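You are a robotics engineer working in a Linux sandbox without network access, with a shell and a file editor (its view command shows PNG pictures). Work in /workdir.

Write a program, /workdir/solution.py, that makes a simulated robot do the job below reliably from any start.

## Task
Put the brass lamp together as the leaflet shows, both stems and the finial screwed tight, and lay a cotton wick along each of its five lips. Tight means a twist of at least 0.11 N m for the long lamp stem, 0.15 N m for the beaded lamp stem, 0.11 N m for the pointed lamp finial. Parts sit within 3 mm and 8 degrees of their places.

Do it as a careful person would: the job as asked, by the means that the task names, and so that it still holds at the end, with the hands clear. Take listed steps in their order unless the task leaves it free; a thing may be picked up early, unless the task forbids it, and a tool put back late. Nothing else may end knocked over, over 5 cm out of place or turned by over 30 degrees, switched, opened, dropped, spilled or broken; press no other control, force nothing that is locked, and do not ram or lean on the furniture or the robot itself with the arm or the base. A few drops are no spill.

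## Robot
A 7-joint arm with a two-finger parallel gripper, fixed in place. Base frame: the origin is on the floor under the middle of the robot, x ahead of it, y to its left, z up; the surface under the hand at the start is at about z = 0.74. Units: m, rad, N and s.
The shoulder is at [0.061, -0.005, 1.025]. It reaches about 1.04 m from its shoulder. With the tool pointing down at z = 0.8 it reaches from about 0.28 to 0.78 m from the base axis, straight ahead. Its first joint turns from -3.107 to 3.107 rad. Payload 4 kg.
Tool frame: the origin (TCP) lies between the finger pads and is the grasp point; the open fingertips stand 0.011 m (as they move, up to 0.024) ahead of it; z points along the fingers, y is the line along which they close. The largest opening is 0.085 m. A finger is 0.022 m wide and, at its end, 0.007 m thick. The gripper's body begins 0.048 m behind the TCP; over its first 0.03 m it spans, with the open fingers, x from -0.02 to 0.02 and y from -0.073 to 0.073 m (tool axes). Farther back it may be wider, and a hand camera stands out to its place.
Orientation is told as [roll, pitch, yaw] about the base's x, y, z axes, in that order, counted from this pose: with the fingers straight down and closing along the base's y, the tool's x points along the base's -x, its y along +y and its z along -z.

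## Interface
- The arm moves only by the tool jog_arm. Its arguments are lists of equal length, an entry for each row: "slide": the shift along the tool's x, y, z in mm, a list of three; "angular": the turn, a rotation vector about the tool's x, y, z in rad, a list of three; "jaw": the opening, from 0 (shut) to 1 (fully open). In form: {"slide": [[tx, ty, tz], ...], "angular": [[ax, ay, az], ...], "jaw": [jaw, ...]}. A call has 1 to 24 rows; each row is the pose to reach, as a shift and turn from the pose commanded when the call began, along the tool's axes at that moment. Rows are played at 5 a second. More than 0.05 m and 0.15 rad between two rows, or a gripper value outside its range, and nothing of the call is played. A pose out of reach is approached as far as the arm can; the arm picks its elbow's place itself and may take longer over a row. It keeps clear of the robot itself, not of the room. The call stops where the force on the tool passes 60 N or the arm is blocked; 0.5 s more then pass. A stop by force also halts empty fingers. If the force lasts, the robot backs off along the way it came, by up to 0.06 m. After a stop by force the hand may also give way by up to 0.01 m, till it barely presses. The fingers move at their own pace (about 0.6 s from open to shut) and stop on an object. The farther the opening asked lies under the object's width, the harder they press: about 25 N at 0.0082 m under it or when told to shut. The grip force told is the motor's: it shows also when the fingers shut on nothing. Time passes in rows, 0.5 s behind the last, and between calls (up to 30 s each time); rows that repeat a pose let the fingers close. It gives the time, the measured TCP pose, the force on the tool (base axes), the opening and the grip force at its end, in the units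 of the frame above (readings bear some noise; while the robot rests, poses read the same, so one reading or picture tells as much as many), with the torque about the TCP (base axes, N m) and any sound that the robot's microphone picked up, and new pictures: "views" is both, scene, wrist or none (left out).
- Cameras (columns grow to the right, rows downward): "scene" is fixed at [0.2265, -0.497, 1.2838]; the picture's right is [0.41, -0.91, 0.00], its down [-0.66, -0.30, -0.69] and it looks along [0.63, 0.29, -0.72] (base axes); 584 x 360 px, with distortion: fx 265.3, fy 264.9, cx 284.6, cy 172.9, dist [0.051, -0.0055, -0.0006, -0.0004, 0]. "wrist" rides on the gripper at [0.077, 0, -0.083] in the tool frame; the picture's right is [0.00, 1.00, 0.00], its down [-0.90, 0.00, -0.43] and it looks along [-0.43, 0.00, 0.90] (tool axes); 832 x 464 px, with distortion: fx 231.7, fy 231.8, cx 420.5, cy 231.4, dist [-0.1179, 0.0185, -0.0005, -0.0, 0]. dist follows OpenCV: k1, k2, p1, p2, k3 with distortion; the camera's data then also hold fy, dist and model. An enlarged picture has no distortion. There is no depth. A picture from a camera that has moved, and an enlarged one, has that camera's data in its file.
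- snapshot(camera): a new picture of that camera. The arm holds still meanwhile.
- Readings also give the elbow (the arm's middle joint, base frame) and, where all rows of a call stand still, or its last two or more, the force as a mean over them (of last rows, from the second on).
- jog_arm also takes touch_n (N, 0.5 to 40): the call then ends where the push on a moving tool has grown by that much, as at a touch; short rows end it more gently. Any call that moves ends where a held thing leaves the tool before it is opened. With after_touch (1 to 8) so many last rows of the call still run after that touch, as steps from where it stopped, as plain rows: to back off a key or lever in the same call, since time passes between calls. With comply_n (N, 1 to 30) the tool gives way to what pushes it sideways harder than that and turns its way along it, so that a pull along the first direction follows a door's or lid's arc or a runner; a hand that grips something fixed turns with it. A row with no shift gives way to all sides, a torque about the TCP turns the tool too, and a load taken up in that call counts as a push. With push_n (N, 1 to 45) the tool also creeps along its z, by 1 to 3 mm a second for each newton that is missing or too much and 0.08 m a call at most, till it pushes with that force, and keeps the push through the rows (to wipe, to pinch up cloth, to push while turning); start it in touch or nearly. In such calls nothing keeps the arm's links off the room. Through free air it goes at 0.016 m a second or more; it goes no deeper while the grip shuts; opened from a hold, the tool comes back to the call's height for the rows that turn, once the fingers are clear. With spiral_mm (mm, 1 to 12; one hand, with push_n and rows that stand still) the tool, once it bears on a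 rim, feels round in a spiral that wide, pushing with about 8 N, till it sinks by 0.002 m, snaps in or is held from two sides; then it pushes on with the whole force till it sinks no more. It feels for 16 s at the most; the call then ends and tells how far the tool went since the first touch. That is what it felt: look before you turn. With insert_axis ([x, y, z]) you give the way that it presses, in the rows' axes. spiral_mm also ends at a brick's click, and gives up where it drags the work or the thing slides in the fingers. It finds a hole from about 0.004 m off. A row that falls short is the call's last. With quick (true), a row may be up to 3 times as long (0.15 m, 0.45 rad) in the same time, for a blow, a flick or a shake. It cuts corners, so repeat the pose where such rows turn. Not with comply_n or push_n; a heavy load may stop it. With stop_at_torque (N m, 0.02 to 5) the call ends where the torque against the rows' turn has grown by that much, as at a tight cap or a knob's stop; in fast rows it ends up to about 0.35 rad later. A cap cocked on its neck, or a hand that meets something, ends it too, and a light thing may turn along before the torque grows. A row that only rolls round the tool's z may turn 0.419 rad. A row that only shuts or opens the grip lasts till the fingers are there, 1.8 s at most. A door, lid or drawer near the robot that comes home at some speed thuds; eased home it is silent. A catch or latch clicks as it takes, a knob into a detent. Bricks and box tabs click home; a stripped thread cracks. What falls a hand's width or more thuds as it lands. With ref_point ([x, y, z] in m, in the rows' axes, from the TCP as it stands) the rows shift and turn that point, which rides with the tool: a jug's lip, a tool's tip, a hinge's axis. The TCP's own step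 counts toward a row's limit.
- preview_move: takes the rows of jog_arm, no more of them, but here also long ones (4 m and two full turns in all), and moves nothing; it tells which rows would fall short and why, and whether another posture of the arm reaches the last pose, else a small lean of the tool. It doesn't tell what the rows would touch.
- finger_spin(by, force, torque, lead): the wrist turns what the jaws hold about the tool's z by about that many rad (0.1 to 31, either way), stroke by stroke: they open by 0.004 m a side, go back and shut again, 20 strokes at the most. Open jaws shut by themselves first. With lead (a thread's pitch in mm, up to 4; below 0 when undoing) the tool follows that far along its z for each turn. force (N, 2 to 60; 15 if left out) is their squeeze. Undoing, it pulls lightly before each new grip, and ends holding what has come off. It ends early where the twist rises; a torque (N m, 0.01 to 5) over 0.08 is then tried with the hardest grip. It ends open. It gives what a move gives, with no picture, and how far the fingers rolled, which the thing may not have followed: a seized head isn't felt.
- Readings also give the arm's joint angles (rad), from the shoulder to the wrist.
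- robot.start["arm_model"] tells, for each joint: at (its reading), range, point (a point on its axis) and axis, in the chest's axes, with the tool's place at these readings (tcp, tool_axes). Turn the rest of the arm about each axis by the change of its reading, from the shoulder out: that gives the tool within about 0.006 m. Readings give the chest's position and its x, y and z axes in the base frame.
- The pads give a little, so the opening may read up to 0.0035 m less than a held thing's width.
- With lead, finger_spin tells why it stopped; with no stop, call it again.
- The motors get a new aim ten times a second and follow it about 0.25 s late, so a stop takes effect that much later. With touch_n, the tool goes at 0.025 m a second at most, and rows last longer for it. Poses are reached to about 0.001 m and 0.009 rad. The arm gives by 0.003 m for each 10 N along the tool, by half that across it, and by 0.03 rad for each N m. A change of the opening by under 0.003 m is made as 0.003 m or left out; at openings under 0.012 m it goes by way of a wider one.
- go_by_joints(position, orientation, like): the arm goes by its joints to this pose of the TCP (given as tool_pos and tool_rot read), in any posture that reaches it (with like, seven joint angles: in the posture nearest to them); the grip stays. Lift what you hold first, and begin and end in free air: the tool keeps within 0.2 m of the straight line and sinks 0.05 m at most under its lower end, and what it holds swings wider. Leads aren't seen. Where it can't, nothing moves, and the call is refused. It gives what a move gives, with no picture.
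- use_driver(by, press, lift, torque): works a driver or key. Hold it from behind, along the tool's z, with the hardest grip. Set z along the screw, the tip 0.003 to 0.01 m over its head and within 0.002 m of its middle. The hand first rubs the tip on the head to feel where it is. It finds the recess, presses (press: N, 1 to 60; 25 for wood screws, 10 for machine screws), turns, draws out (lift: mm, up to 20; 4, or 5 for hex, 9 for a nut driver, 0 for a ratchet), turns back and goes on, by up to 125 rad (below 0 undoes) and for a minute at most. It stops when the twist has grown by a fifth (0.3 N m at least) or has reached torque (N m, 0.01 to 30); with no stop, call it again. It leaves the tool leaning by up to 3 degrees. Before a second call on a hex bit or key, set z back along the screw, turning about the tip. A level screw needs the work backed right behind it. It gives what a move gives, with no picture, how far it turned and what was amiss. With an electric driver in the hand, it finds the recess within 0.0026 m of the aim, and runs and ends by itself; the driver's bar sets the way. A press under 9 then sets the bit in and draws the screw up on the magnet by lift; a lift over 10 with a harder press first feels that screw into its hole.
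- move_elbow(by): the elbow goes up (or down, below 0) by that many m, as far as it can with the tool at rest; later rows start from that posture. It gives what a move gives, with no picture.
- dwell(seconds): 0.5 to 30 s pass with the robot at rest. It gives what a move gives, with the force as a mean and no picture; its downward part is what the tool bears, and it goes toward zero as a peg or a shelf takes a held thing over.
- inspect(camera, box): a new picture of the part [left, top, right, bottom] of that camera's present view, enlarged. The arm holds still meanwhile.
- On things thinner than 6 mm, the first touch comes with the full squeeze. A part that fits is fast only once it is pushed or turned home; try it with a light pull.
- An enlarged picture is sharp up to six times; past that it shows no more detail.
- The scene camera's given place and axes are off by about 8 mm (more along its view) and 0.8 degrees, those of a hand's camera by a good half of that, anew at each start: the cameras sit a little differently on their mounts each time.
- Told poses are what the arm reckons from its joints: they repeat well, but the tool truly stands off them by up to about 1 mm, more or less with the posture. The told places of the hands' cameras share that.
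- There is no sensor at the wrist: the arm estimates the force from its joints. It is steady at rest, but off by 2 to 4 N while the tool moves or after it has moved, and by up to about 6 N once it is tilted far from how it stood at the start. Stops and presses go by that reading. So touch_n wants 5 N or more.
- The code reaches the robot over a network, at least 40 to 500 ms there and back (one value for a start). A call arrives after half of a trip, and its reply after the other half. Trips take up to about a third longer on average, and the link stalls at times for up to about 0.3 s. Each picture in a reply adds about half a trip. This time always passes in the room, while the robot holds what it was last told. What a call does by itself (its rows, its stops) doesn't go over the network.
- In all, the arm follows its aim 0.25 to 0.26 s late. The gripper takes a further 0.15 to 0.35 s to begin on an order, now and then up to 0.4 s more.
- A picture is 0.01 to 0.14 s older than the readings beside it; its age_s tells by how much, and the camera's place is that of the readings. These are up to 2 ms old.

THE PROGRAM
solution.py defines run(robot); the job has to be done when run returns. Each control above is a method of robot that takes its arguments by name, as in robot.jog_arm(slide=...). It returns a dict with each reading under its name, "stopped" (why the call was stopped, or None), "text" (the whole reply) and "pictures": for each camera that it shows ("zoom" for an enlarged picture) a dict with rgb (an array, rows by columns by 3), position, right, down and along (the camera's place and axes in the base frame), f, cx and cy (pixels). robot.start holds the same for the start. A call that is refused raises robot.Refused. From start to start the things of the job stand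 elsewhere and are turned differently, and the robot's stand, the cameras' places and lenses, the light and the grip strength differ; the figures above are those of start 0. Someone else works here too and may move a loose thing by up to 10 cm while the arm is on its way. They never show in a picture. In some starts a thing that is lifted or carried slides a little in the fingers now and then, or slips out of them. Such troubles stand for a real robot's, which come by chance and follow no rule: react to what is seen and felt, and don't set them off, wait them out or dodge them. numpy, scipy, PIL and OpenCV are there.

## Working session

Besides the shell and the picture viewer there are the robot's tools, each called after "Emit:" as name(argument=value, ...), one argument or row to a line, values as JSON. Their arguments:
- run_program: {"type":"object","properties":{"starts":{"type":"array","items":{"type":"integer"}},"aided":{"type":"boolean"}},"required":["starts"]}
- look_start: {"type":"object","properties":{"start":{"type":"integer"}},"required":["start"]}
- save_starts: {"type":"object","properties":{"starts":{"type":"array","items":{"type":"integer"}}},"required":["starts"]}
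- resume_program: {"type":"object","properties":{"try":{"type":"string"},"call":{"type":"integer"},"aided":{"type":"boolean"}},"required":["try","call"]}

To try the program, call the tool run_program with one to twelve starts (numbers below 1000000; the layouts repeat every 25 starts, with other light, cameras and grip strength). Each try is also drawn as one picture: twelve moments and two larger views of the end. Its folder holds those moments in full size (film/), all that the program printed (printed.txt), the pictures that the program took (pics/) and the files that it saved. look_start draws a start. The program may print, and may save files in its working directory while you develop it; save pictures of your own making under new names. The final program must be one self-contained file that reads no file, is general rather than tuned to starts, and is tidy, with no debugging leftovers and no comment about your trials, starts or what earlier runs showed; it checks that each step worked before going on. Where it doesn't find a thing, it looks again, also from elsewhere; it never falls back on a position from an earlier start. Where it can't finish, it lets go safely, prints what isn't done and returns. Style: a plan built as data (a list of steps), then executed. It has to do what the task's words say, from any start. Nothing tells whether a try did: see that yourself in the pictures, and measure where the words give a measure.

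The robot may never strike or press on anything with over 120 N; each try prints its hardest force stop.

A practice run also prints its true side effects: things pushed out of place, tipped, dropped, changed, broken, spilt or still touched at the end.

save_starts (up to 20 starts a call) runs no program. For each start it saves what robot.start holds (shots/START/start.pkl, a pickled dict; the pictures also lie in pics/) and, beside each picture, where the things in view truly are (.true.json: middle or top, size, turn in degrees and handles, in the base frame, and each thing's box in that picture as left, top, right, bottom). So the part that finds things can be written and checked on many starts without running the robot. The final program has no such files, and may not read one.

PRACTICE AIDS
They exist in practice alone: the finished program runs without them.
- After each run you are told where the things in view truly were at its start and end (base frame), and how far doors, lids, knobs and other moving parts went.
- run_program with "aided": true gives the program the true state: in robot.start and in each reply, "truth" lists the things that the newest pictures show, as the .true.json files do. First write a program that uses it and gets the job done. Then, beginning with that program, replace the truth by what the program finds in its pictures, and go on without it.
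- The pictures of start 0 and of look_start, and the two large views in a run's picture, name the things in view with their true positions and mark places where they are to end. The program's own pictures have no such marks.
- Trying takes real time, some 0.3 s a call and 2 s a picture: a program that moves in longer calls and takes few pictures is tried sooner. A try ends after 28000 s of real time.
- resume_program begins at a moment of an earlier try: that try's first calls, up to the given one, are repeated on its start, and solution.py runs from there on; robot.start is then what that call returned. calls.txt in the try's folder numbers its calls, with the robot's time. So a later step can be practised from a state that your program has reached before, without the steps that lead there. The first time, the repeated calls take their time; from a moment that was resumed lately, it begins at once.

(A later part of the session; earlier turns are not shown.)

View /tmp/a.png

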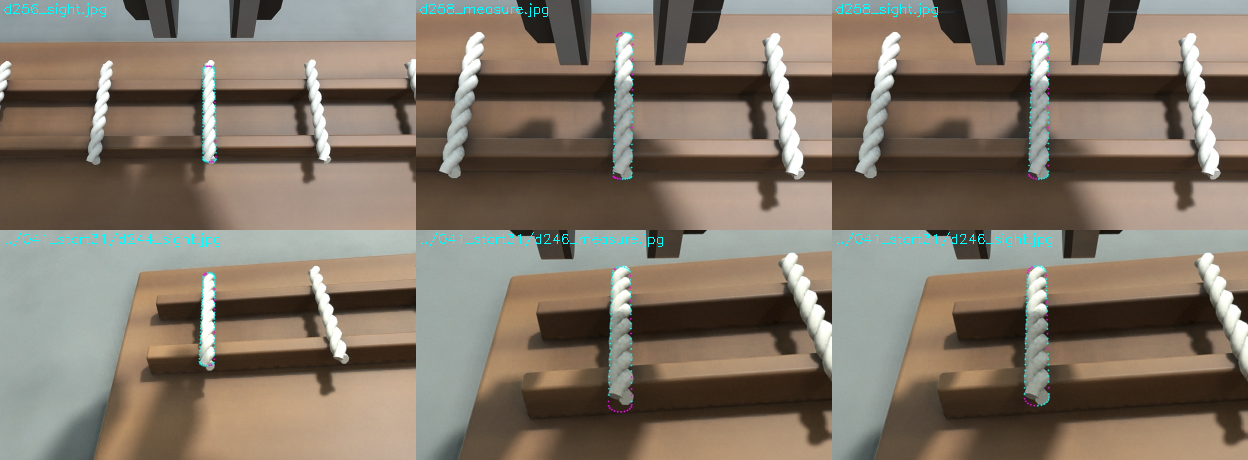

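```bash
cd /workdir; ls; ls dev; wc -l dev/p*.py solution.py
```

```text
dev
pics
runs
shots
solution.py
start0
base.py
build.py
cam.py
creep.py
dbg.py
dragtest.py
droptest.py
ev.sh
fitprof.py
fw.py
inject.py
lateral.py
m.pkl
m9.pkl
mislay.py
mkresume.py
mont.py
one.py
p1_vision.py
p1b_parts.py
p2_arm.py
p3_job.py
p3_job_v1.py
p3_job_v2.py
p3_job_v3.py
prof.py
repick.py
resume.py
siftba.py
t1.py
t2.py
t3.py
t4.py
tools.py
topple.py
wdrop.py
wicktest.py
ws.py
   549 dev/p1_vision.py
    20 dev/p1b_parts.py
   186 dev/p2_arm.py
   618 dev/p3_job.py
   426 dev/p3_job_v1.py
   529 dev/p3_job_v2.py
   618 dev/p3_job_v3.py
     9 dev/prof.py
  1496 solution.py
  4451 total
```

```bash
cd /workdir; cat dev/p3_job.py
```

```text
# ---------------------------------------------------------------- the job

# Heights: of the part's seat over the table, of the thread it runs down, and, over its own underside, of the
# place where the pads press it and of the lowest place that the fingertips may reach.
Part = namedtuple('Part', 'shape seat thread pinch tips width')
PARTS = {
    'long stem': Part(LONG_STEM, seat=42 * MM, thread=3.7 * MM, pinch=50 * MM, tips=32 * MM, width=30 * MM),
    'ring': Part(RING, seat=110 * MM, thread=0, pinch=8 * MM, tips=2.2 * MM, width=56 * MM),
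    'beaded stem': Part(BEADED_STEM, seat=126 * MM, thread=3.7 * MM, pinch=52 * MM, tips=39 * MM, width=28 * MM),
    'dish': Part(DISH, seat=182 * MM, thread=0, pinch=13 * MM, tips=6.5 * MM, width=23 * MM),
    'bowl': Part(BOWL, seat=200 * MM, thread=0, pinch=21 * MM, tips=15 * MM, width=23 * MM),
    'finial': Part(FINIAL, seat=226 * MM, thread=7 * MM, pinch=26 * MM, tips=14 * MM, width=27 * MM),
}
THREAD_PITCH = 1.25 * MM
RACK_HEIGHT = 21 * MM
LIP_SLOPE = 0.17
LIP_MIDDLE = np.array([39.3, 0, 12.3]) * MM
LEAFLET_LEAN = 0.33
SLANT = 0.6
STATIONS = [(0.58, 0.0, 0.0), (0.56, -0.25, 0.0), (0.56, 0.25, 0.0), (0.40, 0.0, 0.0), (0.55, -0.1, 1.4), (0.55, 0.1, -1.4),
            (0.38, -0.3, 0.7), (0.38, 0.3, -0.7)]
YAWS = np.arange(36) * np.pi / 18


def hand_spheres(opening):
    """Middles (tool frame) and radii of spheres that cover the gripper and its camera."""
    side, tip = opening / 2 / MM, finger_reach(opening) / MM
    half = [(0, side + 2, tip - 11, 11), (0, side + 5, 0, 13), (0, side + 10, -20, 18), (0, side + 16, -40, 22),
            (0, 48, -65, 26), (77, 25, -90, 28)]
    spheres = np.array(half + [(x, -y, z, r) for x, y, z, r in half]
                       + [(0, 0, -95, 45), (0, 0, -150, 50), (0, 0, -220, 50), (45, 0, -100, 30)]) * MM
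    return spheres[:, :3], spheres[:, 3]


def box_round(shape, pose, margin):
    """Points that take in the shape at the pose, with a margin."""
    points = pose.apply(np.vstack(shape.patches))
    return np.vstack([points + margin * heading(k * np.pi / 2) for k in range(4)])


def upright(position, yaw=0.0):
    return Pose(position, turn(yaw * UP))


def grip(part, pose, yaw, pitch):
    """The hand that takes the part at that yaw about its axis, with the fingers pitched against the axis."""
    R = turn_onto(UP, pose.axis) @ turn(yaw * UP) @ FINGERS_DOWN @ turn([0, pitch, 0])
    if pose.tilt < LYING:
        pinch, up, room = pose.apply(part.pinch * UP), pose.axis, part.pinch - part.tips
    else:
        pinch, up, room = pose.apply(part.shape.middle), UP, 9 * MM
    bite = (room - 11 * MM * abs(up @ R[:, 0])) / -(up @ R[:, 2])
    return Pose(pinch + R[:, 2] * (bite - finger_reach(part.width)), R)


def pointing(pose):
    """The heading of a lying thing's axis."""
    return np.arctan2(pose.axis[1], pose.axis[0])


def amiss(lies):
    """How far a wick, at that pose in its lip's frame, is off its place: 1 is as far as it may be."""
    return max(np.linalg.norm(lies.apply(WICK.middle)) / (3 * MM), np.arccos(min(lies.axis[0], 1)) / np.radians(8))


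class Job:
    def __init__(self, robot):
        self.robot, self.arm = robot, Arm(robot)
        self.shapes = {'lamp': Stack([(FOOT, Pose([0, 0, 0]))]), **{name: part.shape for name, part in PARTS.items()}}
        self.shapes.update({f'wick {k + 1}': WICK for k in range(5)})
        self.places, self.laid, self.misses, self.shifts = {}, {}, [], []
        self.table, self.back = TABLE, 0.0
        self.held = self.hold = self.first_hold = self.home = None

    # ---- getting about

    def obstacles(self, *but):
        clouds = [pose.apply(np.vstack(self.shapes[name].patches)) for name, pose in self.places.items() if name not in but]
        return np.vstack(clouds + [[[0, 0, 0]]])

    def judge(self, opening, *but):
        """A cost for hand poses: it grows near things, the table, the leaflet behind them and the arm's limits."""
        arm, things = self.arm, cKDTree(self.obstacles(*but))
        middles, radii = hand_spheres(opening)

        def cost(hand):
            spheres, wrist = hand.apply(middles), arm.wrist_angle(hand)
            height = spheres[:, 2] - self.table
            room = np.min(np.minimum.reduce([things.query(spheres)[0], self.back + LEAFLET_LEAN * height - spheres[:, 0],
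                                             np.where(radii > 20 * MM, height + 15 * MM, 1.0)]) - radii)
            tried = sum(abs(hand.R[:, 1] @ miss.R[:, 1]) ** 4 for miss in self.misses if np.linalg.norm(hand.p - miss.p) < 0.03)
            return (100 * max(0.025 - room, 0) + arm.strain(hand) + tried
                    + 0.1 * abs(wrist) + 0.05 * abs(wrist - arm.reply['joint angles'][6]))

        return cost

    def hang(self, hand):
        """How far the gripper and its load reach down under the TCP."""
        middles, radii = hand_spheres(self.arm.opening)
        load = self.hold.apply(np.vstack(self.shapes[self.held].patches)) if self.held else middles
        return max(np.max(radii - middles @ hand.R[2]), np.max(-load @ hand.R[2]))

    def travel(self, goal, opening=None):
        """Up, across over everything on the way, and down to the goal."""
        arm = self.arm
        points, way = self.obstacles(), flat(goal.p - arm.hand.p)
        if np.linalg.norm(way) < 10 * MM and np.linalg.norm(turn_vector(goal.R @ arm.hand.R.T)) < 0.2:
            return arm.go(goal, opening=opening)
        nearest = arm.hand.p + np.clip((points - arm.hand.p) @ way / (way @ way + 1e-9), 0, 1)[:, None] * way
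        near = np.linalg.norm((points - nearest)[:, :2], axis=1) < 0.15
        unseen = max(0.112, 0 if 'lamp' in self.places else self.shapes['lamp'].height)
        level = np.max(points[near, 2], initial=self.table + unseen) + 0.02 + max(self.hang(arm.hand), self.hang(goal))
        rise, cross = (hand.shifted(UP * max(level - hand.p[2], 0)) for hand in (arm.hand, goal))
        arm.go(arm.drawn_in(rise), arm.drawn_in(cross), goal, opening=opening)

    # ---- finding things

    def survey(self, *wanted, enough=all):
        """Looks over the table, from one station after another, until the wanted things are found."""
        arm = self.arm
        for x, y, swing in STATIONS:
            station = hand_pose([x, y, self.table], arm.bearing([x, y, 0]) + np.pi + swing)
            height = max(0.35, self.shapes['lamp'].height + self.hang(station) + 0.025)
            self.travel(arm.drawn_in(station.shifted(height * UP)), None if self.held else FULL_OPENING)
            wide = arm.look()
            for colour in {self.shapes[name].colour for name in wanted}:
                for points in self.patches(wide, colour):
                    self.identify(wide, points, colour)
            if enough(name in self.places for name in wanted):
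                return
        raise Trouble('not found: ' + ', '.join(name for name in wanted if name not in self.places))

    def patches(self, wide, colour):
        """The patches of that colour on the table; a stray wick may also lie in the bowl."""
        yield from blobs(wide, colour, self.table + 15 * MM)
        if colour == 'cotton':
            bowl = self.place_of('lamp').apply((PARTS['bowl'].seat + 15 * MM) * UP)
            yield from (points for points in blobs(wide, colour, bowl[2]) if np.linalg.norm(points.mean(0) - bowl) < BOWL.radius)

    def identify(self, wide, points, colour):
        """Takes a closer look at a patch of colour that is not accounted for, and notes what lies there."""
        missing = {shape: name for name, shape in self.shapes.items()
                   if shape.colour == colour and name not in self.places and name != self.held}.values()
        known = [(self.shapes[name], pose) for name, pose in self.places.items() if self.shapes[name].colour == colour]
        if (not missing or not 0.3 < np.linalg.norm(points.mean(0)[:2]) < 0.95
                or screened(points, wide.camera.p, known + self.screens()).mean() > 0.6):
            return
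        view = self.arm.zoom(np.vstack([points + 20 * MM * heading(k * np.pi / 2) for k in range(4)]))
        ranked = sorted(((score, name, pose) for name in missing for score, pose in guesses(view, self.shapes[name], points)),
                        key=lambda guess: -guess[0])
        fits = [(name, locate(view, self.shapes[name], pose, 4 * MM, self.screens()))
                for score, name, pose in ranked[:4] if score > max(0.45, ranked[0][0] - 0.2)]
        for name, found in sorted(fits, key=lambda entry: (0.35 - entry[1].quality) * entry[1].count):
            shape = self.shapes[name]
            middle = found.pose.apply(shape.middle)
            apart = all(np.linalg.norm((pose.apply(other.middle) - middle) * [1, 1, 0.15])
                        > 0.7 * (other.radius + shape.radius) + 3 * MM for other, pose in known)
            if believed(view, shape, found) and apart and name not in self.places:
                self.places[name] = found.pose
                self.back = max(self.back, middle[0] + shape.radius + 15 * MM)

    def screens(self):
        return [(self.shapes[self.held], self.arm.hand @ self.hold)] if self.held else []

    def place_of(self, name):
        if name not in self.places:
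            self.survey(name)
        return self.places[name]

    def sight(self, name, reach=15 * MM):
        """Measures anew where the thing is, from where the hand stands; forgets it if it is no longer there."""
        shape, pose = self.shapes[name], self.places.pop(name)
        view = self.arm.zoom(box_round(shape, pose, reach))
        found = locate(view, shape, pose, reach)
        if not believed(view, shape, found):
            raise Trouble(f'the {name} is not where it was')
        self.places[name] = found.pose
        return view

    def measure(self, name, hand, rise, opening):
        """Comes down to the given rise over the grip, and fixes the thing's place from two pictures on the way."""
        arm, shape = self.arm, self.shapes[name]
        high, cost, points = hand().shifted(rise + 30 * MM * UP), self.judge(opening), box_round(shape, self.places[name], 4 * MM)
        asides = [arm.drawn_in(high.shifted(flat(high.R @ [back, side, 0]) * MM)) for side in (50, -50) for back in (0, -30)]
        self.travel(min(asides, key=lambda aside: cost(aside) - 5 * arm.framing(aside, opening).shows(points).mean()
                        + 20 * np.linalg.norm(aside.p - high.p)), opening)
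        far = self.sight(name, 25 * MM)
        first = self.places[name]
        arm.go(arm.drawn_in(hand().shifted(rise + 30 * MM * UP)), hand().shifted(rise))
        near = self.sight(name, 10 * MM)
        starts = triangulated(shape, near, self.places[name], far, first) + [self.places[name]]
        found = best_of(fit([near, far], shape, start, [4 * MM] * 3 + [0.1, 0.1, 0.2], 2 * MM) for start in starts)
        if found.quality < FAIR or np.linalg.norm(found.pose.apply(shape.middle) - first.apply(shape.middle)) > 20 * MM:
            raise Trouble(f'the {name} has moved')
        self.places[name] = levelled([near, far], shape, found).pose

    def look_around(self):
        self.survey('lamp', *PARTS)

    def calibrate_camera(self):
        """Finds how the hand camera sits on its mount, from pictures of the foot taken all round it."""
        arm, views = self.arm, []
        for ahead, left, up, wrist, lean in [(0, 0.1, 0.23, 2.0, 0), (0, -0.1, 0.23, 2.0, 0), (0, 0, 0.16, 2.0, 0),
                                             (0, 0, 0.16, 0.7, 0), (0, 0, 0.16, -0.7, 0), (0, 0, 0.16, -2.0, 0),
                                             (0, 0.06, 0.17, -1.6, -0.35), (0, -0.06, 0.17, -1.6, 0.35),
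                                             (-0.06, 0, 0.17, -1.6, 0.35j), (0, -0.05, 0.16, -1.6, 0)]:
            position = self.place_of('lamp').p + [ahead, left, up]
            self.travel(arm.drawn_in(hand_pose(position, arm.bearing(position) + np.pi + wrist, [lean.real, -lean.imag, 0])))
            view = self.sight('lamp')
            views.append((view, self.places['lamp']))
        pose = Pose(np.median([own.p for _, own in views], axis=0))
        for _ in range(3):
            arm.mount, pose = calibrate(views, FOOT, pose, arm.mount)
            for view, _ in views:
                view.camera = view.told @ arm.mount
            views = [(view, fit([view], FOOT, pose, [4 * MM] * 3 + [0.003, 0.003, 0]).pose) for view, _ in views]
        if max(np.linalg.norm(flat(own.p - pose.p)) for _, own in views) > 1 * MM:
            arm.mount = Pose([0, 0, 0])
            raise Trouble('the pictures of the foot do not agree')
        self.places['lamp'], self.table = pose, pose.p[2]

    # ---- taking, holding and letting go

    def close_on(self, name, width, tolerance):
        """Shuts the fingers on the thing and lifts it a little."""
        arm, opening = self.arm, self.arm.opening
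        arm.jaws(0)
        if abs(arm.width - width) > tolerance:
            self.misses.append(arm.hand)
            arm.jaws(opening)
            raise Trouble(f'the fingers did not close on the {name}')
        self.held, self.home = name, self.places.pop(name)
        self.hold = self.first_hold = arm.hand.inverse() @ self.home
        arm.go(arm.hand.shifted(UP * 30 * MM), pace=0.01)

    def reach_round(self, name, hand, rise):
        """Brings the open fingers down round the part."""
        arm = self.arm
        arm.settle(hand.shifted(rise))
        if not arm.feel_to(hand, force=8, pace=5 * MM):
            self.misses.append(hand)
            raise Trouble(f'the fingers met something on their way to the {name}')
        arm.settle(hand)

    def pick(self, name, choices):
        """Takes the part with the best of the (yaw, pitch) choices; a lying part's yaws count from its heading."""
        arm, part = self.arm, PARTS[name]
        opening, lying = part.width + 13 * MM, self.places[name].tilt > LYING
        cost = self.judge(opening, name)

        def hand(yaw, pitch):
            return grip(part, self.places[name], yaw + lying * pointing(self.places[name]), pitch)

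        def rise(*choice):
            return -55 * MM * hand(*choice).axis if lying else self.places[name].axis * (part.shape.height - part.tips + 16 * MM)

        choice = min(choices, key=lambda c: cost(hand(*c)) + arm.strain(hand(*c).shifted(rise(*c))) + 2 * np.arccos(-hand(*c).axis[2]))
        self.measure(name, lambda: hand(*choice), rise(*choice), opening)
        self.reach_round(name, hand(*choice), rise(*choice))
        self.close_on(name, part.width, 4 * MM)
        self.check_hold()

    def stand_up(self, name):
        """Sets a fallen part on its base, on the table before the lamp; if need be it is first laid there to suit the arm."""
        part, lamp = PARTS[name], self.place_of('lamp').p
        cost, things = self.judge(part.width + 13 * MM, name), cKDTree(self.obstacles(name)[:, :2])
        spots = [np.array([x, lamp[1] + y, self.table]) for x in (0.39, 0.43) for y in (-0.1, 0, 0.1)]
< truncated lines 270-346 >
...st_of((fit([view], lamp, pose @ upright([0, 0, 0], swing), spread, 2 * MM, [*screens, *self.screens()], top)
                         for swing in swings), 0.68)
        if found.quality < 0.38:
            raise Trouble('the lamp is not where it was')
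        self.places['lamp'] = upright(flat(found.pose.apply(top)) + self.table * UP, found.pose.yaw if lamp.period else 0)
        return view

    def put_on(self, name):
        """Lowers the held part over the stud until it rests on its seat or on the start of its thread."""
        arm, part, stud = self.arm, PARTS[name], self.shapes['lamp'].height

        def hand_for(yaw, height):
            return upright(self.places['lamp'].p + height * UP, yaw) @ self.hold.inverse()

        def aside(yaw):
            hand = hand_for(yaw, stud + 25 * MM)
            return arm.drawn_in(hand.shifted(-75 * MM * unit(flat(hand.R[:, 0]))))

        lip = arm.bearing(self.place_of('lamp').p)
        cost = self.judge(arm.width, 'lamp')
        yaw = min(lip + np.arange(5) * BOWL.period if part.shape.period else YAWS,
                  key=lambda yaw: cost(hand_for(yaw, stud + 25 * MM)) + cost(hand_for(yaw, part.seat)))
        self.travel(aside(yaw))
        self.check_hold()
        self.sight_lamp()
        arm.go(hand_for(yaw, stud + 25 * MM), hand_for(yaw, stud + 10 * MM), pace=0.02)
        self.check_hold()
        arm.settle(hand_for(yaw, stud + 5 * MM), self.hold.p)
        arm.feel_to(hand_for(yaw, part.seat + part.thread), beyond=5 * MM, pace=1.5 * MM)
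        self.check_hold()
        off = (arm.hand @ self.hold).p - self.places['lamp'].p - (part.seat + part.thread) * UP
        if abs(off[2]) > 2.5 * MM or np.linalg.norm(flat(off)) > 1.8 * MM:
            raise Trouble(f'the {name} does not go onto the stud')
        self.let_go(12 * MM)

    def on_stud(self, name):
        """Looks at the lamp aslant; gives the part's pose on it, over its seat, or None if it is not there."""
        arm, part, lamp = self.arm, PARTS[name], self.place_of('lamp')
        seat = lamp.p + part.seat * UP
        expected = self.places.pop(name, Pose(seat))
        level = self.table + max(self.shapes['lamp'].height, part.seat + part.shape.height) + 40 * MM
        hands = [hand_pose(flat(lamp.p) + level * UP - 40 * MM * heading(yaw), yaw) for yaw in YAWS]
        self.travel(arm.drawn_in(min(hands, key=self.judge(FULL_OPENING))), FULL_OPENING)
        view = self.sight_lamp((part.shape, expected))
        seat = self.places['lamp'].p + part.seat * UP
        swings = sorted(np.arange(-0.6, 0.62, 0.08), key=abs) if part.shape.period else [0]
        found = best_of(fit([view], part.shape, upright(seat + rise * UP, expected.yaw + swing),
                            [0.4 * MM, 0.4 * MM, 5 * MM, 0.01, 0.01, 0.1])
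                        for swing in swings for rise in (0, 3.5 * MM, 7 * MM))
        return found.pose.shifted(-seat) if found.quality > FAIR else None

    def tighten(self, name, gap, twist_needed):
        """Spins the part down the gap to its seat, until it takes well over the twist that is needed."""
        arm, part = self.arm, PARTS[name]
        pose = self.places[name] = Pose(self.places['lamp'].p + UP * (part.seat + gap))
        opening, rise = part.width + 13 * MM, UP * (part.shape.height - part.tips + 10 * MM)
        hand = min((grip(part, pose, yaw, 0) for yaw in YAWS), key=self.judge(opening, name, 'lamp'))
        self.travel(arm.drawn_in(hand.shifted(rise)), opening)
        self.reach_round(name, hand, rise)
        spare, tight = -2 * np.pi * gap / THREAD_PITCH, False
        while not tight and spare < 30:
            torque = twist_needed + (0.16 if spare < 8 else 0.08)
            reply = arm.note(self.robot.finger_spin(by=24, force=15, torque=torque, lead=THREAD_PITCH / MM))
            arm.aim, arm.opening = arm.hand, arm.width
            spare += max(reply['fingers rolled'], 2)
            tight = 'rose to the torque' in (reply['stopped'] or '')
        arm.go(arm.drawn_in(arm.hand.shifted(rise)), pace=0.012)
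        if not tight:
            raise Trouble(f'the {name} does not come tight')

    def fit_part(self, name, twist_needed=0.0):
        """Puts the part on the lamp, unless it is on the stud already, and screws it tight if it has a thread."""
        part = PARTS[name]
        sits = None if self.held or self.away(name) else self.on_stud(name)
        if sits is None:
            if not self.held:
                self.take(name)
            self.put_on(name)
            sits = self.on_stud(name)
        if sits is not None and part.thread:
            self.tighten(name, np.clip(sits.p[2], 0, part.thread), twist_needed)
            sits = self.on_stud(name)
        if sits is None or abs(sits.p[2]) > 2.2 * MM or sits.tilt > 0.08:
            raise Trouble(f'the {name} is not seen on its seat')
        member = self.shapes.pop(name), upright(part.seat * UP, sits.yaw - self.places['lamp'].yaw)
        self.shapes['lamp'] = Stack(self.shapes['lamp'].members + [member])

    def away(self, name):
        """Whether the thing is known to be somewhere else than on the lamp."""
        return name in self.places and np.linalg.norm(flat(self.places[name].p - self.place_of('lamp').p)) > 20 * MM

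    # ---- wicks

    def wicks(self):
        """The names of the wicks that are not yet laid."""
        return [name for name, shape in self.shapes.items() if shape is WICK and name not in self.laid.values()]

    def wick_grip(self, name, end, pitch, roll):
        """The hand that pinches the wick, its camera on the side of that end; a fingertip corner dips between the rails."""
        pose = self.places[name]
        along, middle = pose.axis * end, pose.apply(WICK.middle)
        across = unit(np.cross(along, UP))
        on_rails = abs(middle[2] - self.table - RACK_HEIGHT) < 3 * MM and abs(along[2]) < 0.1
        corner = [7.5 * MM, 0, 2.5 * MM + on_rails * min(17 * pitch, 3) * MM]
        frame = Pose(middle, np.c_[along, across, np.cross(along, across)] @ turn([roll, 0, 0]))
        return frame @ Pose(corner, turn([0, -pitch, 0])) @ Pose([-11 * MM, 0, -finger_reach(5 * MM)])

    def lip(self, number):
        """The frame of a lip's wick: its middle, with x outward along it. Lip 0 points away from the robot."""
        bowl = self.place_of('lamp') @ next(pose for shape, pose in self.shapes['lamp'].members if shape is BOWL)
        farthest = self.arm.bearing(bowl.p) + wrap(bowl.yaw - self.arm.bearing(bowl.p), BOWL.period)
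        return upright(bowl.p, farthest + BOWL.period * number) @ Pose(LIP_MIDDLE, turn([0, -LIP_SLOPE, 0]))

    def over_lip(self, number, hold):
        """The hand that holds the wick in line with the lip, its fingertips just clear of the bowl's rim."""
        lip, along = self.lip(number), hold.axis * np.sign(hold.axis[0])
        R = lip.R @ np.diag([1, -1, -1]) @ turn_onto(along, np.array([1.0, 0, 0]))
        hand = Pose(lip.apply([0.5 * MM, 0, 0]) - R @ hold.apply(WICK.middle), R)
        tip = hand.apply([11 * MM, 0, finger_reach(5 * MM)])
        return hand.shifted(UP * (self.table + PARTS['bowl'].seat + 18 * MM - tip[2]))

    def ease_down(self, hand, point=(0, 0, 0)):
        """Comes down the last few millimetres to the pose, and stops short where the fingertips touch."""
        arm = self.arm
        arm.settle(hand.shifted(7 * MM * UP), point)
        if arm.feel(-7 * MM * UP, 6, pace=1.5 * MM):
            arm.move(arm.hand.shifted(0.5 * MM * UP))

    def take_wick(self, number):
        arm, opening = self.arm, 16 * MM
        if not any(name in self.places for name in self.wicks()):
            self.survey(*self.wicks(), enough=any)
        loose = [name for name in self.wicks() if name in self.places]
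        judge = self.judge(opening, *loose)

        def cost(choice):
            name, _, pitch, roll = choice
            hand = self.wick_grip(*choice)
            laying = self.over_lip(number, hand.inverse() @ self.places[name]).shifted(20 * MM * UP)
            return (judge(hand) + arm.strain(laying) + abs(pitch - LIP_SLOPE) + 4 * abs(roll)
                    - 10 * np.linalg.norm(flat(self.places[name].p)))

        name, end, pitch, roll = min(itertools.product(loose, (1, -1), np.arange(0.1, 0.56, 0.07), np.arange(-4, 5) * 0.04), key=cost)
        outward = self.places[name].axis * end

        def hand():
            return self.wick_grip(name, np.sign(self.places[name].axis @ outward), pitch, roll)

        self.measure(name, hand, 28 * MM * UP, opening)
        arm.feel_to(hand().shifted(7 * MM * UP), pace=5 * MM)
        self.ease_down(hand())
        self.close_on(name, 5.5 * MM, 2.5 * MM)
        centred = turn_onto(self.hold.axis, unit(self.hold.axis * [1, 0, 1])) @ self.hold.R
        self.hold = Pose(self.hold.apply(WICK.middle) * [1, 0, 1] - centred @ WICK.middle, centred)

    def check_wick_hold(self):
        """Measures, against the bowl, how far along the held wick sits in the fingers."""
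        arm, pose = self.arm, self.arm.hand @ self.hold
        view = arm.zoom(box_round(WICK, pose, 10 * MM))
        found = best_of((fit([view], WICK, pose.shifted(slide * pose.axis), [4 * MM, 0.5 * MM, 0.3 * MM, 0, 0.02, 0.02], 3 * MM,
                             axes=arm.hand.R) for slide in (0, 5 * MM, -5 * MM)), FAIR)
        if found.quality > FAIR:
            self.hold = self.hold.shifted(self.hold.axis * ((found.pose.p - pose.p) @ pose.axis))

    def put_in_lip(self, number):
        """Brings the held wick in from the side, clear of the finial, and lets it go just over the lip."""
        arm, hand, name = self.arm, self.over_lip(number, self.hold), self.held
        outward = unit(flat(self.lip(number).R[:, 0]))
        aside = min((side * 50 * MM * np.cross(UP, outward) for side in (1, -1)), key=lambda shift: arm.stretch(hand.shifted(shift)))
        self.travel(arm.drawn_in(hand.shifted(aside + 85 * MM * UP)))
        self.sight_lamp()
        hand = self.over_lip(number, self.hold)
        near = hand.shifted(6 * MM * outward + 18 * MM * UP)
        arm.go(arm.drawn_in(near.shifted(aside + 10 * MM * UP)), near, hand.shifted(7 * MM * UP), pace=0.02)
        self.sight_lamp()
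        self.check_wick_hold()
        self.ease_down(self.over_lip(number, self.hold), self.hold.apply(WICK.middle))
        self.let_go(6.5 * MM)
        del self.places[name]
        arm.go(near, opening=0.06)

    def in_lip(self, number):
        """Looks at the lip; gives the pose of the wick that lies along it, in the lip's frame, or None."""
        arm, lip = self.arm, self.lip(number)
        self.travel(arm.drawn_in(hand_pose(lip.p + 115 * MM * UP, lip.yaw + np.pi)), 0.06)
        self.sight_lamp()
        lip = self.lip(number)
        pose = lip @ Pose([-WICK.height / 2, 0, 0], turn([0, np.pi / 2, 0]))
        view = arm.zoom(box_round(WICK, pose, 15 * MM))
        starts = (overlap(view, WICK, nudged(pose, np.r_[0, 0, 0, swing * UP], WICK.middle), 10 * MM)[1] for swing in (0, 0.12, -0.12))
        found = best_of(fit([view], WICK, start, [4 * MM, 4 * MM, 0.5 * MM, 0, 0.02, 0.1], axes=lip.R) for start in starts)
        return lip.inverse() @ found.pose if believed(view, WICK, found) else None

    def shift_wick(self, number, lies):
        """Pinches the outer end of a wick that lies amiss in its lip, and draws it to its place."""
        arm, lip = self.arm, self.lip(number)
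        along = lip.R @ lies.axis
        end = (lip @ lies).apply(40.5 * MM * UP)
        tips = flat(end + 11 * MM * along) + (self.table + PARTS['bowl'].seat + 15 * MM) * UP
        hand = hand_pose(tips + finger_reach(5 * MM) * UP, np.arctan2(along[1], along[0]) + np.pi)
        arm.go(hand.shifted(30 * MM * UP), pace=0.02)
        arm.go(hand.shifted(10 * MM * UP), opening=12 * MM, pace=0.01)
        self.ease_down(hand)
        arm.jaws(0)
        placed = lip @ Pose(-WICK.height / 2 * np.array([1, 0, 0]), turn_onto(lies.axis, np.array([1.0, 0, 0])) @ lies.R)
        goal = placed @ (lip @ lies).inverse() @ arm.hand
        for pose in (arm.hand.shifted(0.5 * MM * UP), hand_pose(flat(goal.p) + (arm.hand.p[2] + 0.7 * MM) * UP, lip.yaw + np.pi)):
            arm.move(pose, pace=2 * MM)
        arm.jaws(12 * MM)
        arm.go(hand.shifted(20 * MM * UP), pace=0.01)
        arm.jaws(0.06)

    def lay_wick(self, number):
        """Lays a wick along the lip, unless one lies there already; gives its pose in the lip's frame."""
        self.places.pop(self.laid.pop(number, None), None)
        lies = None if all(name in self.places for name in self.wicks()) else self.in_lip(number)
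        if lies is None:
            self.take_wick(number)
            self.put_in_lip(number)
            lies = self.in_lip(number)
        while lies and amiss(lies) > 0.8 and lies.apply(WICK.middle)[0] > -2.5 * MM and self.shifts.count(number) < 3:
            self.shifts.append(number)
            self.shift_wick(number, lies)
            lies = self.in_lip(number)
        if lies is None:
            raise Trouble('the wick is not seen in the lip')
        self.laid[number] = next(name for name in self.wicks() if name not in self.places)
        self.places[self.laid[number]] = self.lip(number) @ lies
        return lies

    def look_over(self):
        """Sees once more that every wick lies in its place, and takes the hand away."""
        off = sum(amiss(self.lay_wick(number)) > 1 for number in range(5))
        self.travel(hand_pose([0.4, self.places['lamp'].p[1], self.table + 0.36], np.pi))
        if off:
            raise Trouble(f'{off} of the wicks lie off their places')


PLAN = [
    ('find the parts', Job.look_around, ()),
    ('calibrate the camera', Job.calibrate_camera, ()),
    ('screw the long stem onto the foot', Job.fit_part, ('long stem', 0.11)),
    ('slide the ring on', Job.fit_part, ('ring',)),
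    ('screw the beaded stem on', Job.fit_part, ('beaded stem', 0.15)),
    ('slide the dish on', Job.fit_part, ('dish',)),
    ('slide the bowl on', Job.fit_part, ('bowl',)),
    ('screw the finial on', Job.fit_part, ('finial', 0.11)),
    *((f'lay a wick along lip {k + 1}', Job.lay_wick, (lip,)) for k, lip in enumerate((2, 3, 1, 4, 0))),
    ('see that every wick lies in its place', Job.look_over, ()),
]
ATTEMPTS = 10


def attempt(job, step, *arguments):
    """Runs the step; gives what went wrong, or None."""
    try:
        step(job, *arguments)
    except (Trouble, job.robot.Refused) as trouble:
        return trouble


def run(robot):
    job = Job(robot)
    for k, (text, step, arguments) in enumerate(PLAN):
        for left in reversed(range(ATTEMPTS)):
            trouble = attempt(job, step, *arguments)
            if trouble is None:
                break
            print(f'{text}: {trouble}')
            any(attempt(job, Job.recover, left % 2) is None for _ in range(3))
        else:
            print('Not done: ' + '; '.join(text for text, _, _ in PLAN[k:]))
            return
```

```bash
cd /workdir; sed -n 268,348p dev/p3_job.py
```

```text
        cost, things = self.judge(part.width + 13 * MM, name), cKDTree(self.obstacles(name)[:, :2])
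        spots = [np.array([x, lamp[1] + y, self.table]) for x in (0.39, 0.43) for y in (-0.1, 0, 0.1)]

        def slanted(pose):
            return cost(grip(part, pose, pointing(pose), -SLANT))

        def resting(pose):
            """The pose at each spot and yaw, with the cost of leaving the held part there."""
            for spot, yaw in itertools.product(spots, YAWS):
                turned = upright([0, 0, 0], yaw) @ pose
                lowest = turned.apply(np.vstack(part.shape.patches))[:, 2].min()
                there = turned.shifted(spot - flat(turned.apply(part.shape.middle)) - lowest * UP)
                yield cost(there @ self.hold.inverse()) + 50 * max(0.1 - things.query(spot[:2])[0], 0), there

        if slanted(self.places[name]) > 1.5:
            self.pick(name, [(yaw, side * np.pi / 2 + lean) for yaw, side in ((0, -1), (np.pi, 1)) for lean in np.arange(-4, 5) * 0.1])
            self.set_down(min(resting(self.home), key=lambda entry: entry[0] + slanted(entry[1]))[1])
        self.pick(name, [(0, -SLANT)])
        self.set_down(min(resting(Pose([0, 0, 0])), key=lambda entry: entry[0])[1])

    def take(self, name):
        if self.place_of(name).tilt > LYING:
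            self.stand_up(name)
        self.pick(name, itertools.product(YAWS, np.arange(-8, 9) * 0.05))

    def check_hold(self):
        """Measures how the held part sits in the fingers."""
        arm, part = self.arm, PARTS[self.held]
        shape, pose, pinch = part.shape, arm.hand @ self.hold, part.pinch * UP
        view = arm.zoom(np.vstack([box_round(shape, pose.shifted(-drop * UP), 8 * MM) for drop in (0, 15 * MM)]))
        across, swivel = arm.hand.R[:, 0], pose.axis if shape.period else arm.hand.R[:, 1]
        slides = sorted(itertools.product(range(13), (0, -1, 1), range(-3, 4)), key=np.linalg.norm)
        fits = (fit([view], shape, nudged(pose, np.r_[3 * MM * (aside * across - drop * UP), 0.08 * swing * swivel], pinch),
                    [4 * MM, 0.5 * MM, 4 * MM, 0.03, 0.1, 0.1], axes=arm.hand.R) for drop, aside, swing in slides)
        found = best_of(itertools.islice(fits, 14))
        if found.quality < 0.6:
            found = best_of(itertools.chain([found], fits))
        if found.quality < FAIR:
            raise Trouble(f'the {self.held} is not seen in the fingers')
        self.hold = arm.hand.inverse() @ found.pose
        if np.linalg.norm(self.hold.apply(pinch) - self.first_hold.apply(pinch)) > 5 * MM:
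            raise Trouble(f'the {self.held} has slid in the fingers')

    def let_go(self, gap):
        """Opens the fingers by the gap and draws them up clear of what they held."""
        arm, name = self.arm, self.held
        self.places[name], self.held = arm.hand @ self.hold, None
        arm.jaws(min(arm.width + gap, FULL_OPENING))
        top = self.places[name].apply(np.vstack(self.shapes[name].patches))[:, 2].max()
        arm.go(arm.drawn_in(arm.hand.shifted(UP * (top + 35 * MM - arm.hand.p[2]))), pace=0.012)

    def set_down(self, pose):
        """Lowers the held thing to the pose until it touches, and lets go."""
        hand = pose @ self.hold.inverse()
        self.travel(hand.shifted(35 * MM * UP))
        self.arm.feel_to(hand, beyond=3 * MM)
        self.let_go(12 * MM)

    def recover(self, keep):
        """Brings the hand into free air. What it holds is put back, unless it may be kept and is well held."""
        arm = self.arm
        if self.held:
            arm.jaws(0)
            if arm.width < 2 * MM:
                self.held = None
            elif not (keep and self.held in PARTS and self.home.tilt < LYING and attempt(self, Job.check_hold) is None):
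                return self.set_down(self.home)
        arm.move(arm.drawn_in(arm.hand.shifted(UP * np.clip(self.table + 0.35 - arm.hand.p[2], 0, 60 * MM))), pace=0.012)
        arm.untangle([0.42, 0, self.table + 0.42])

    # ---- building

    def sight_lamp(self, *screens):
        """Measures anew where the top of the lamp stands; forgets the lamp if it is no longer there."""
        lamp, pose = self.shapes['lamp'], self.places.pop('lamp')
        view = self.arm.zoom(np.vstack([box_round(*thing, 5 * MM) for thing in ((lamp, pose), *screens)]))
        spread, top = [3 * MM, 3 * MM, 0.3 * MM, 0.002, 0.002, 0.1], lamp.height * UP
        swings = sorted(np.arange(-0.6, 0.62, 0.06), key=abs) if lamp.period else [0]
        found = best_of((fit([view], lamp, pose @ upright([0, 0, 0], swing), spread, 2 * MM, [*screens, *self.screens()], top)
                         for swing in swings), 0.68)
        if found.quality < 0.38:
```

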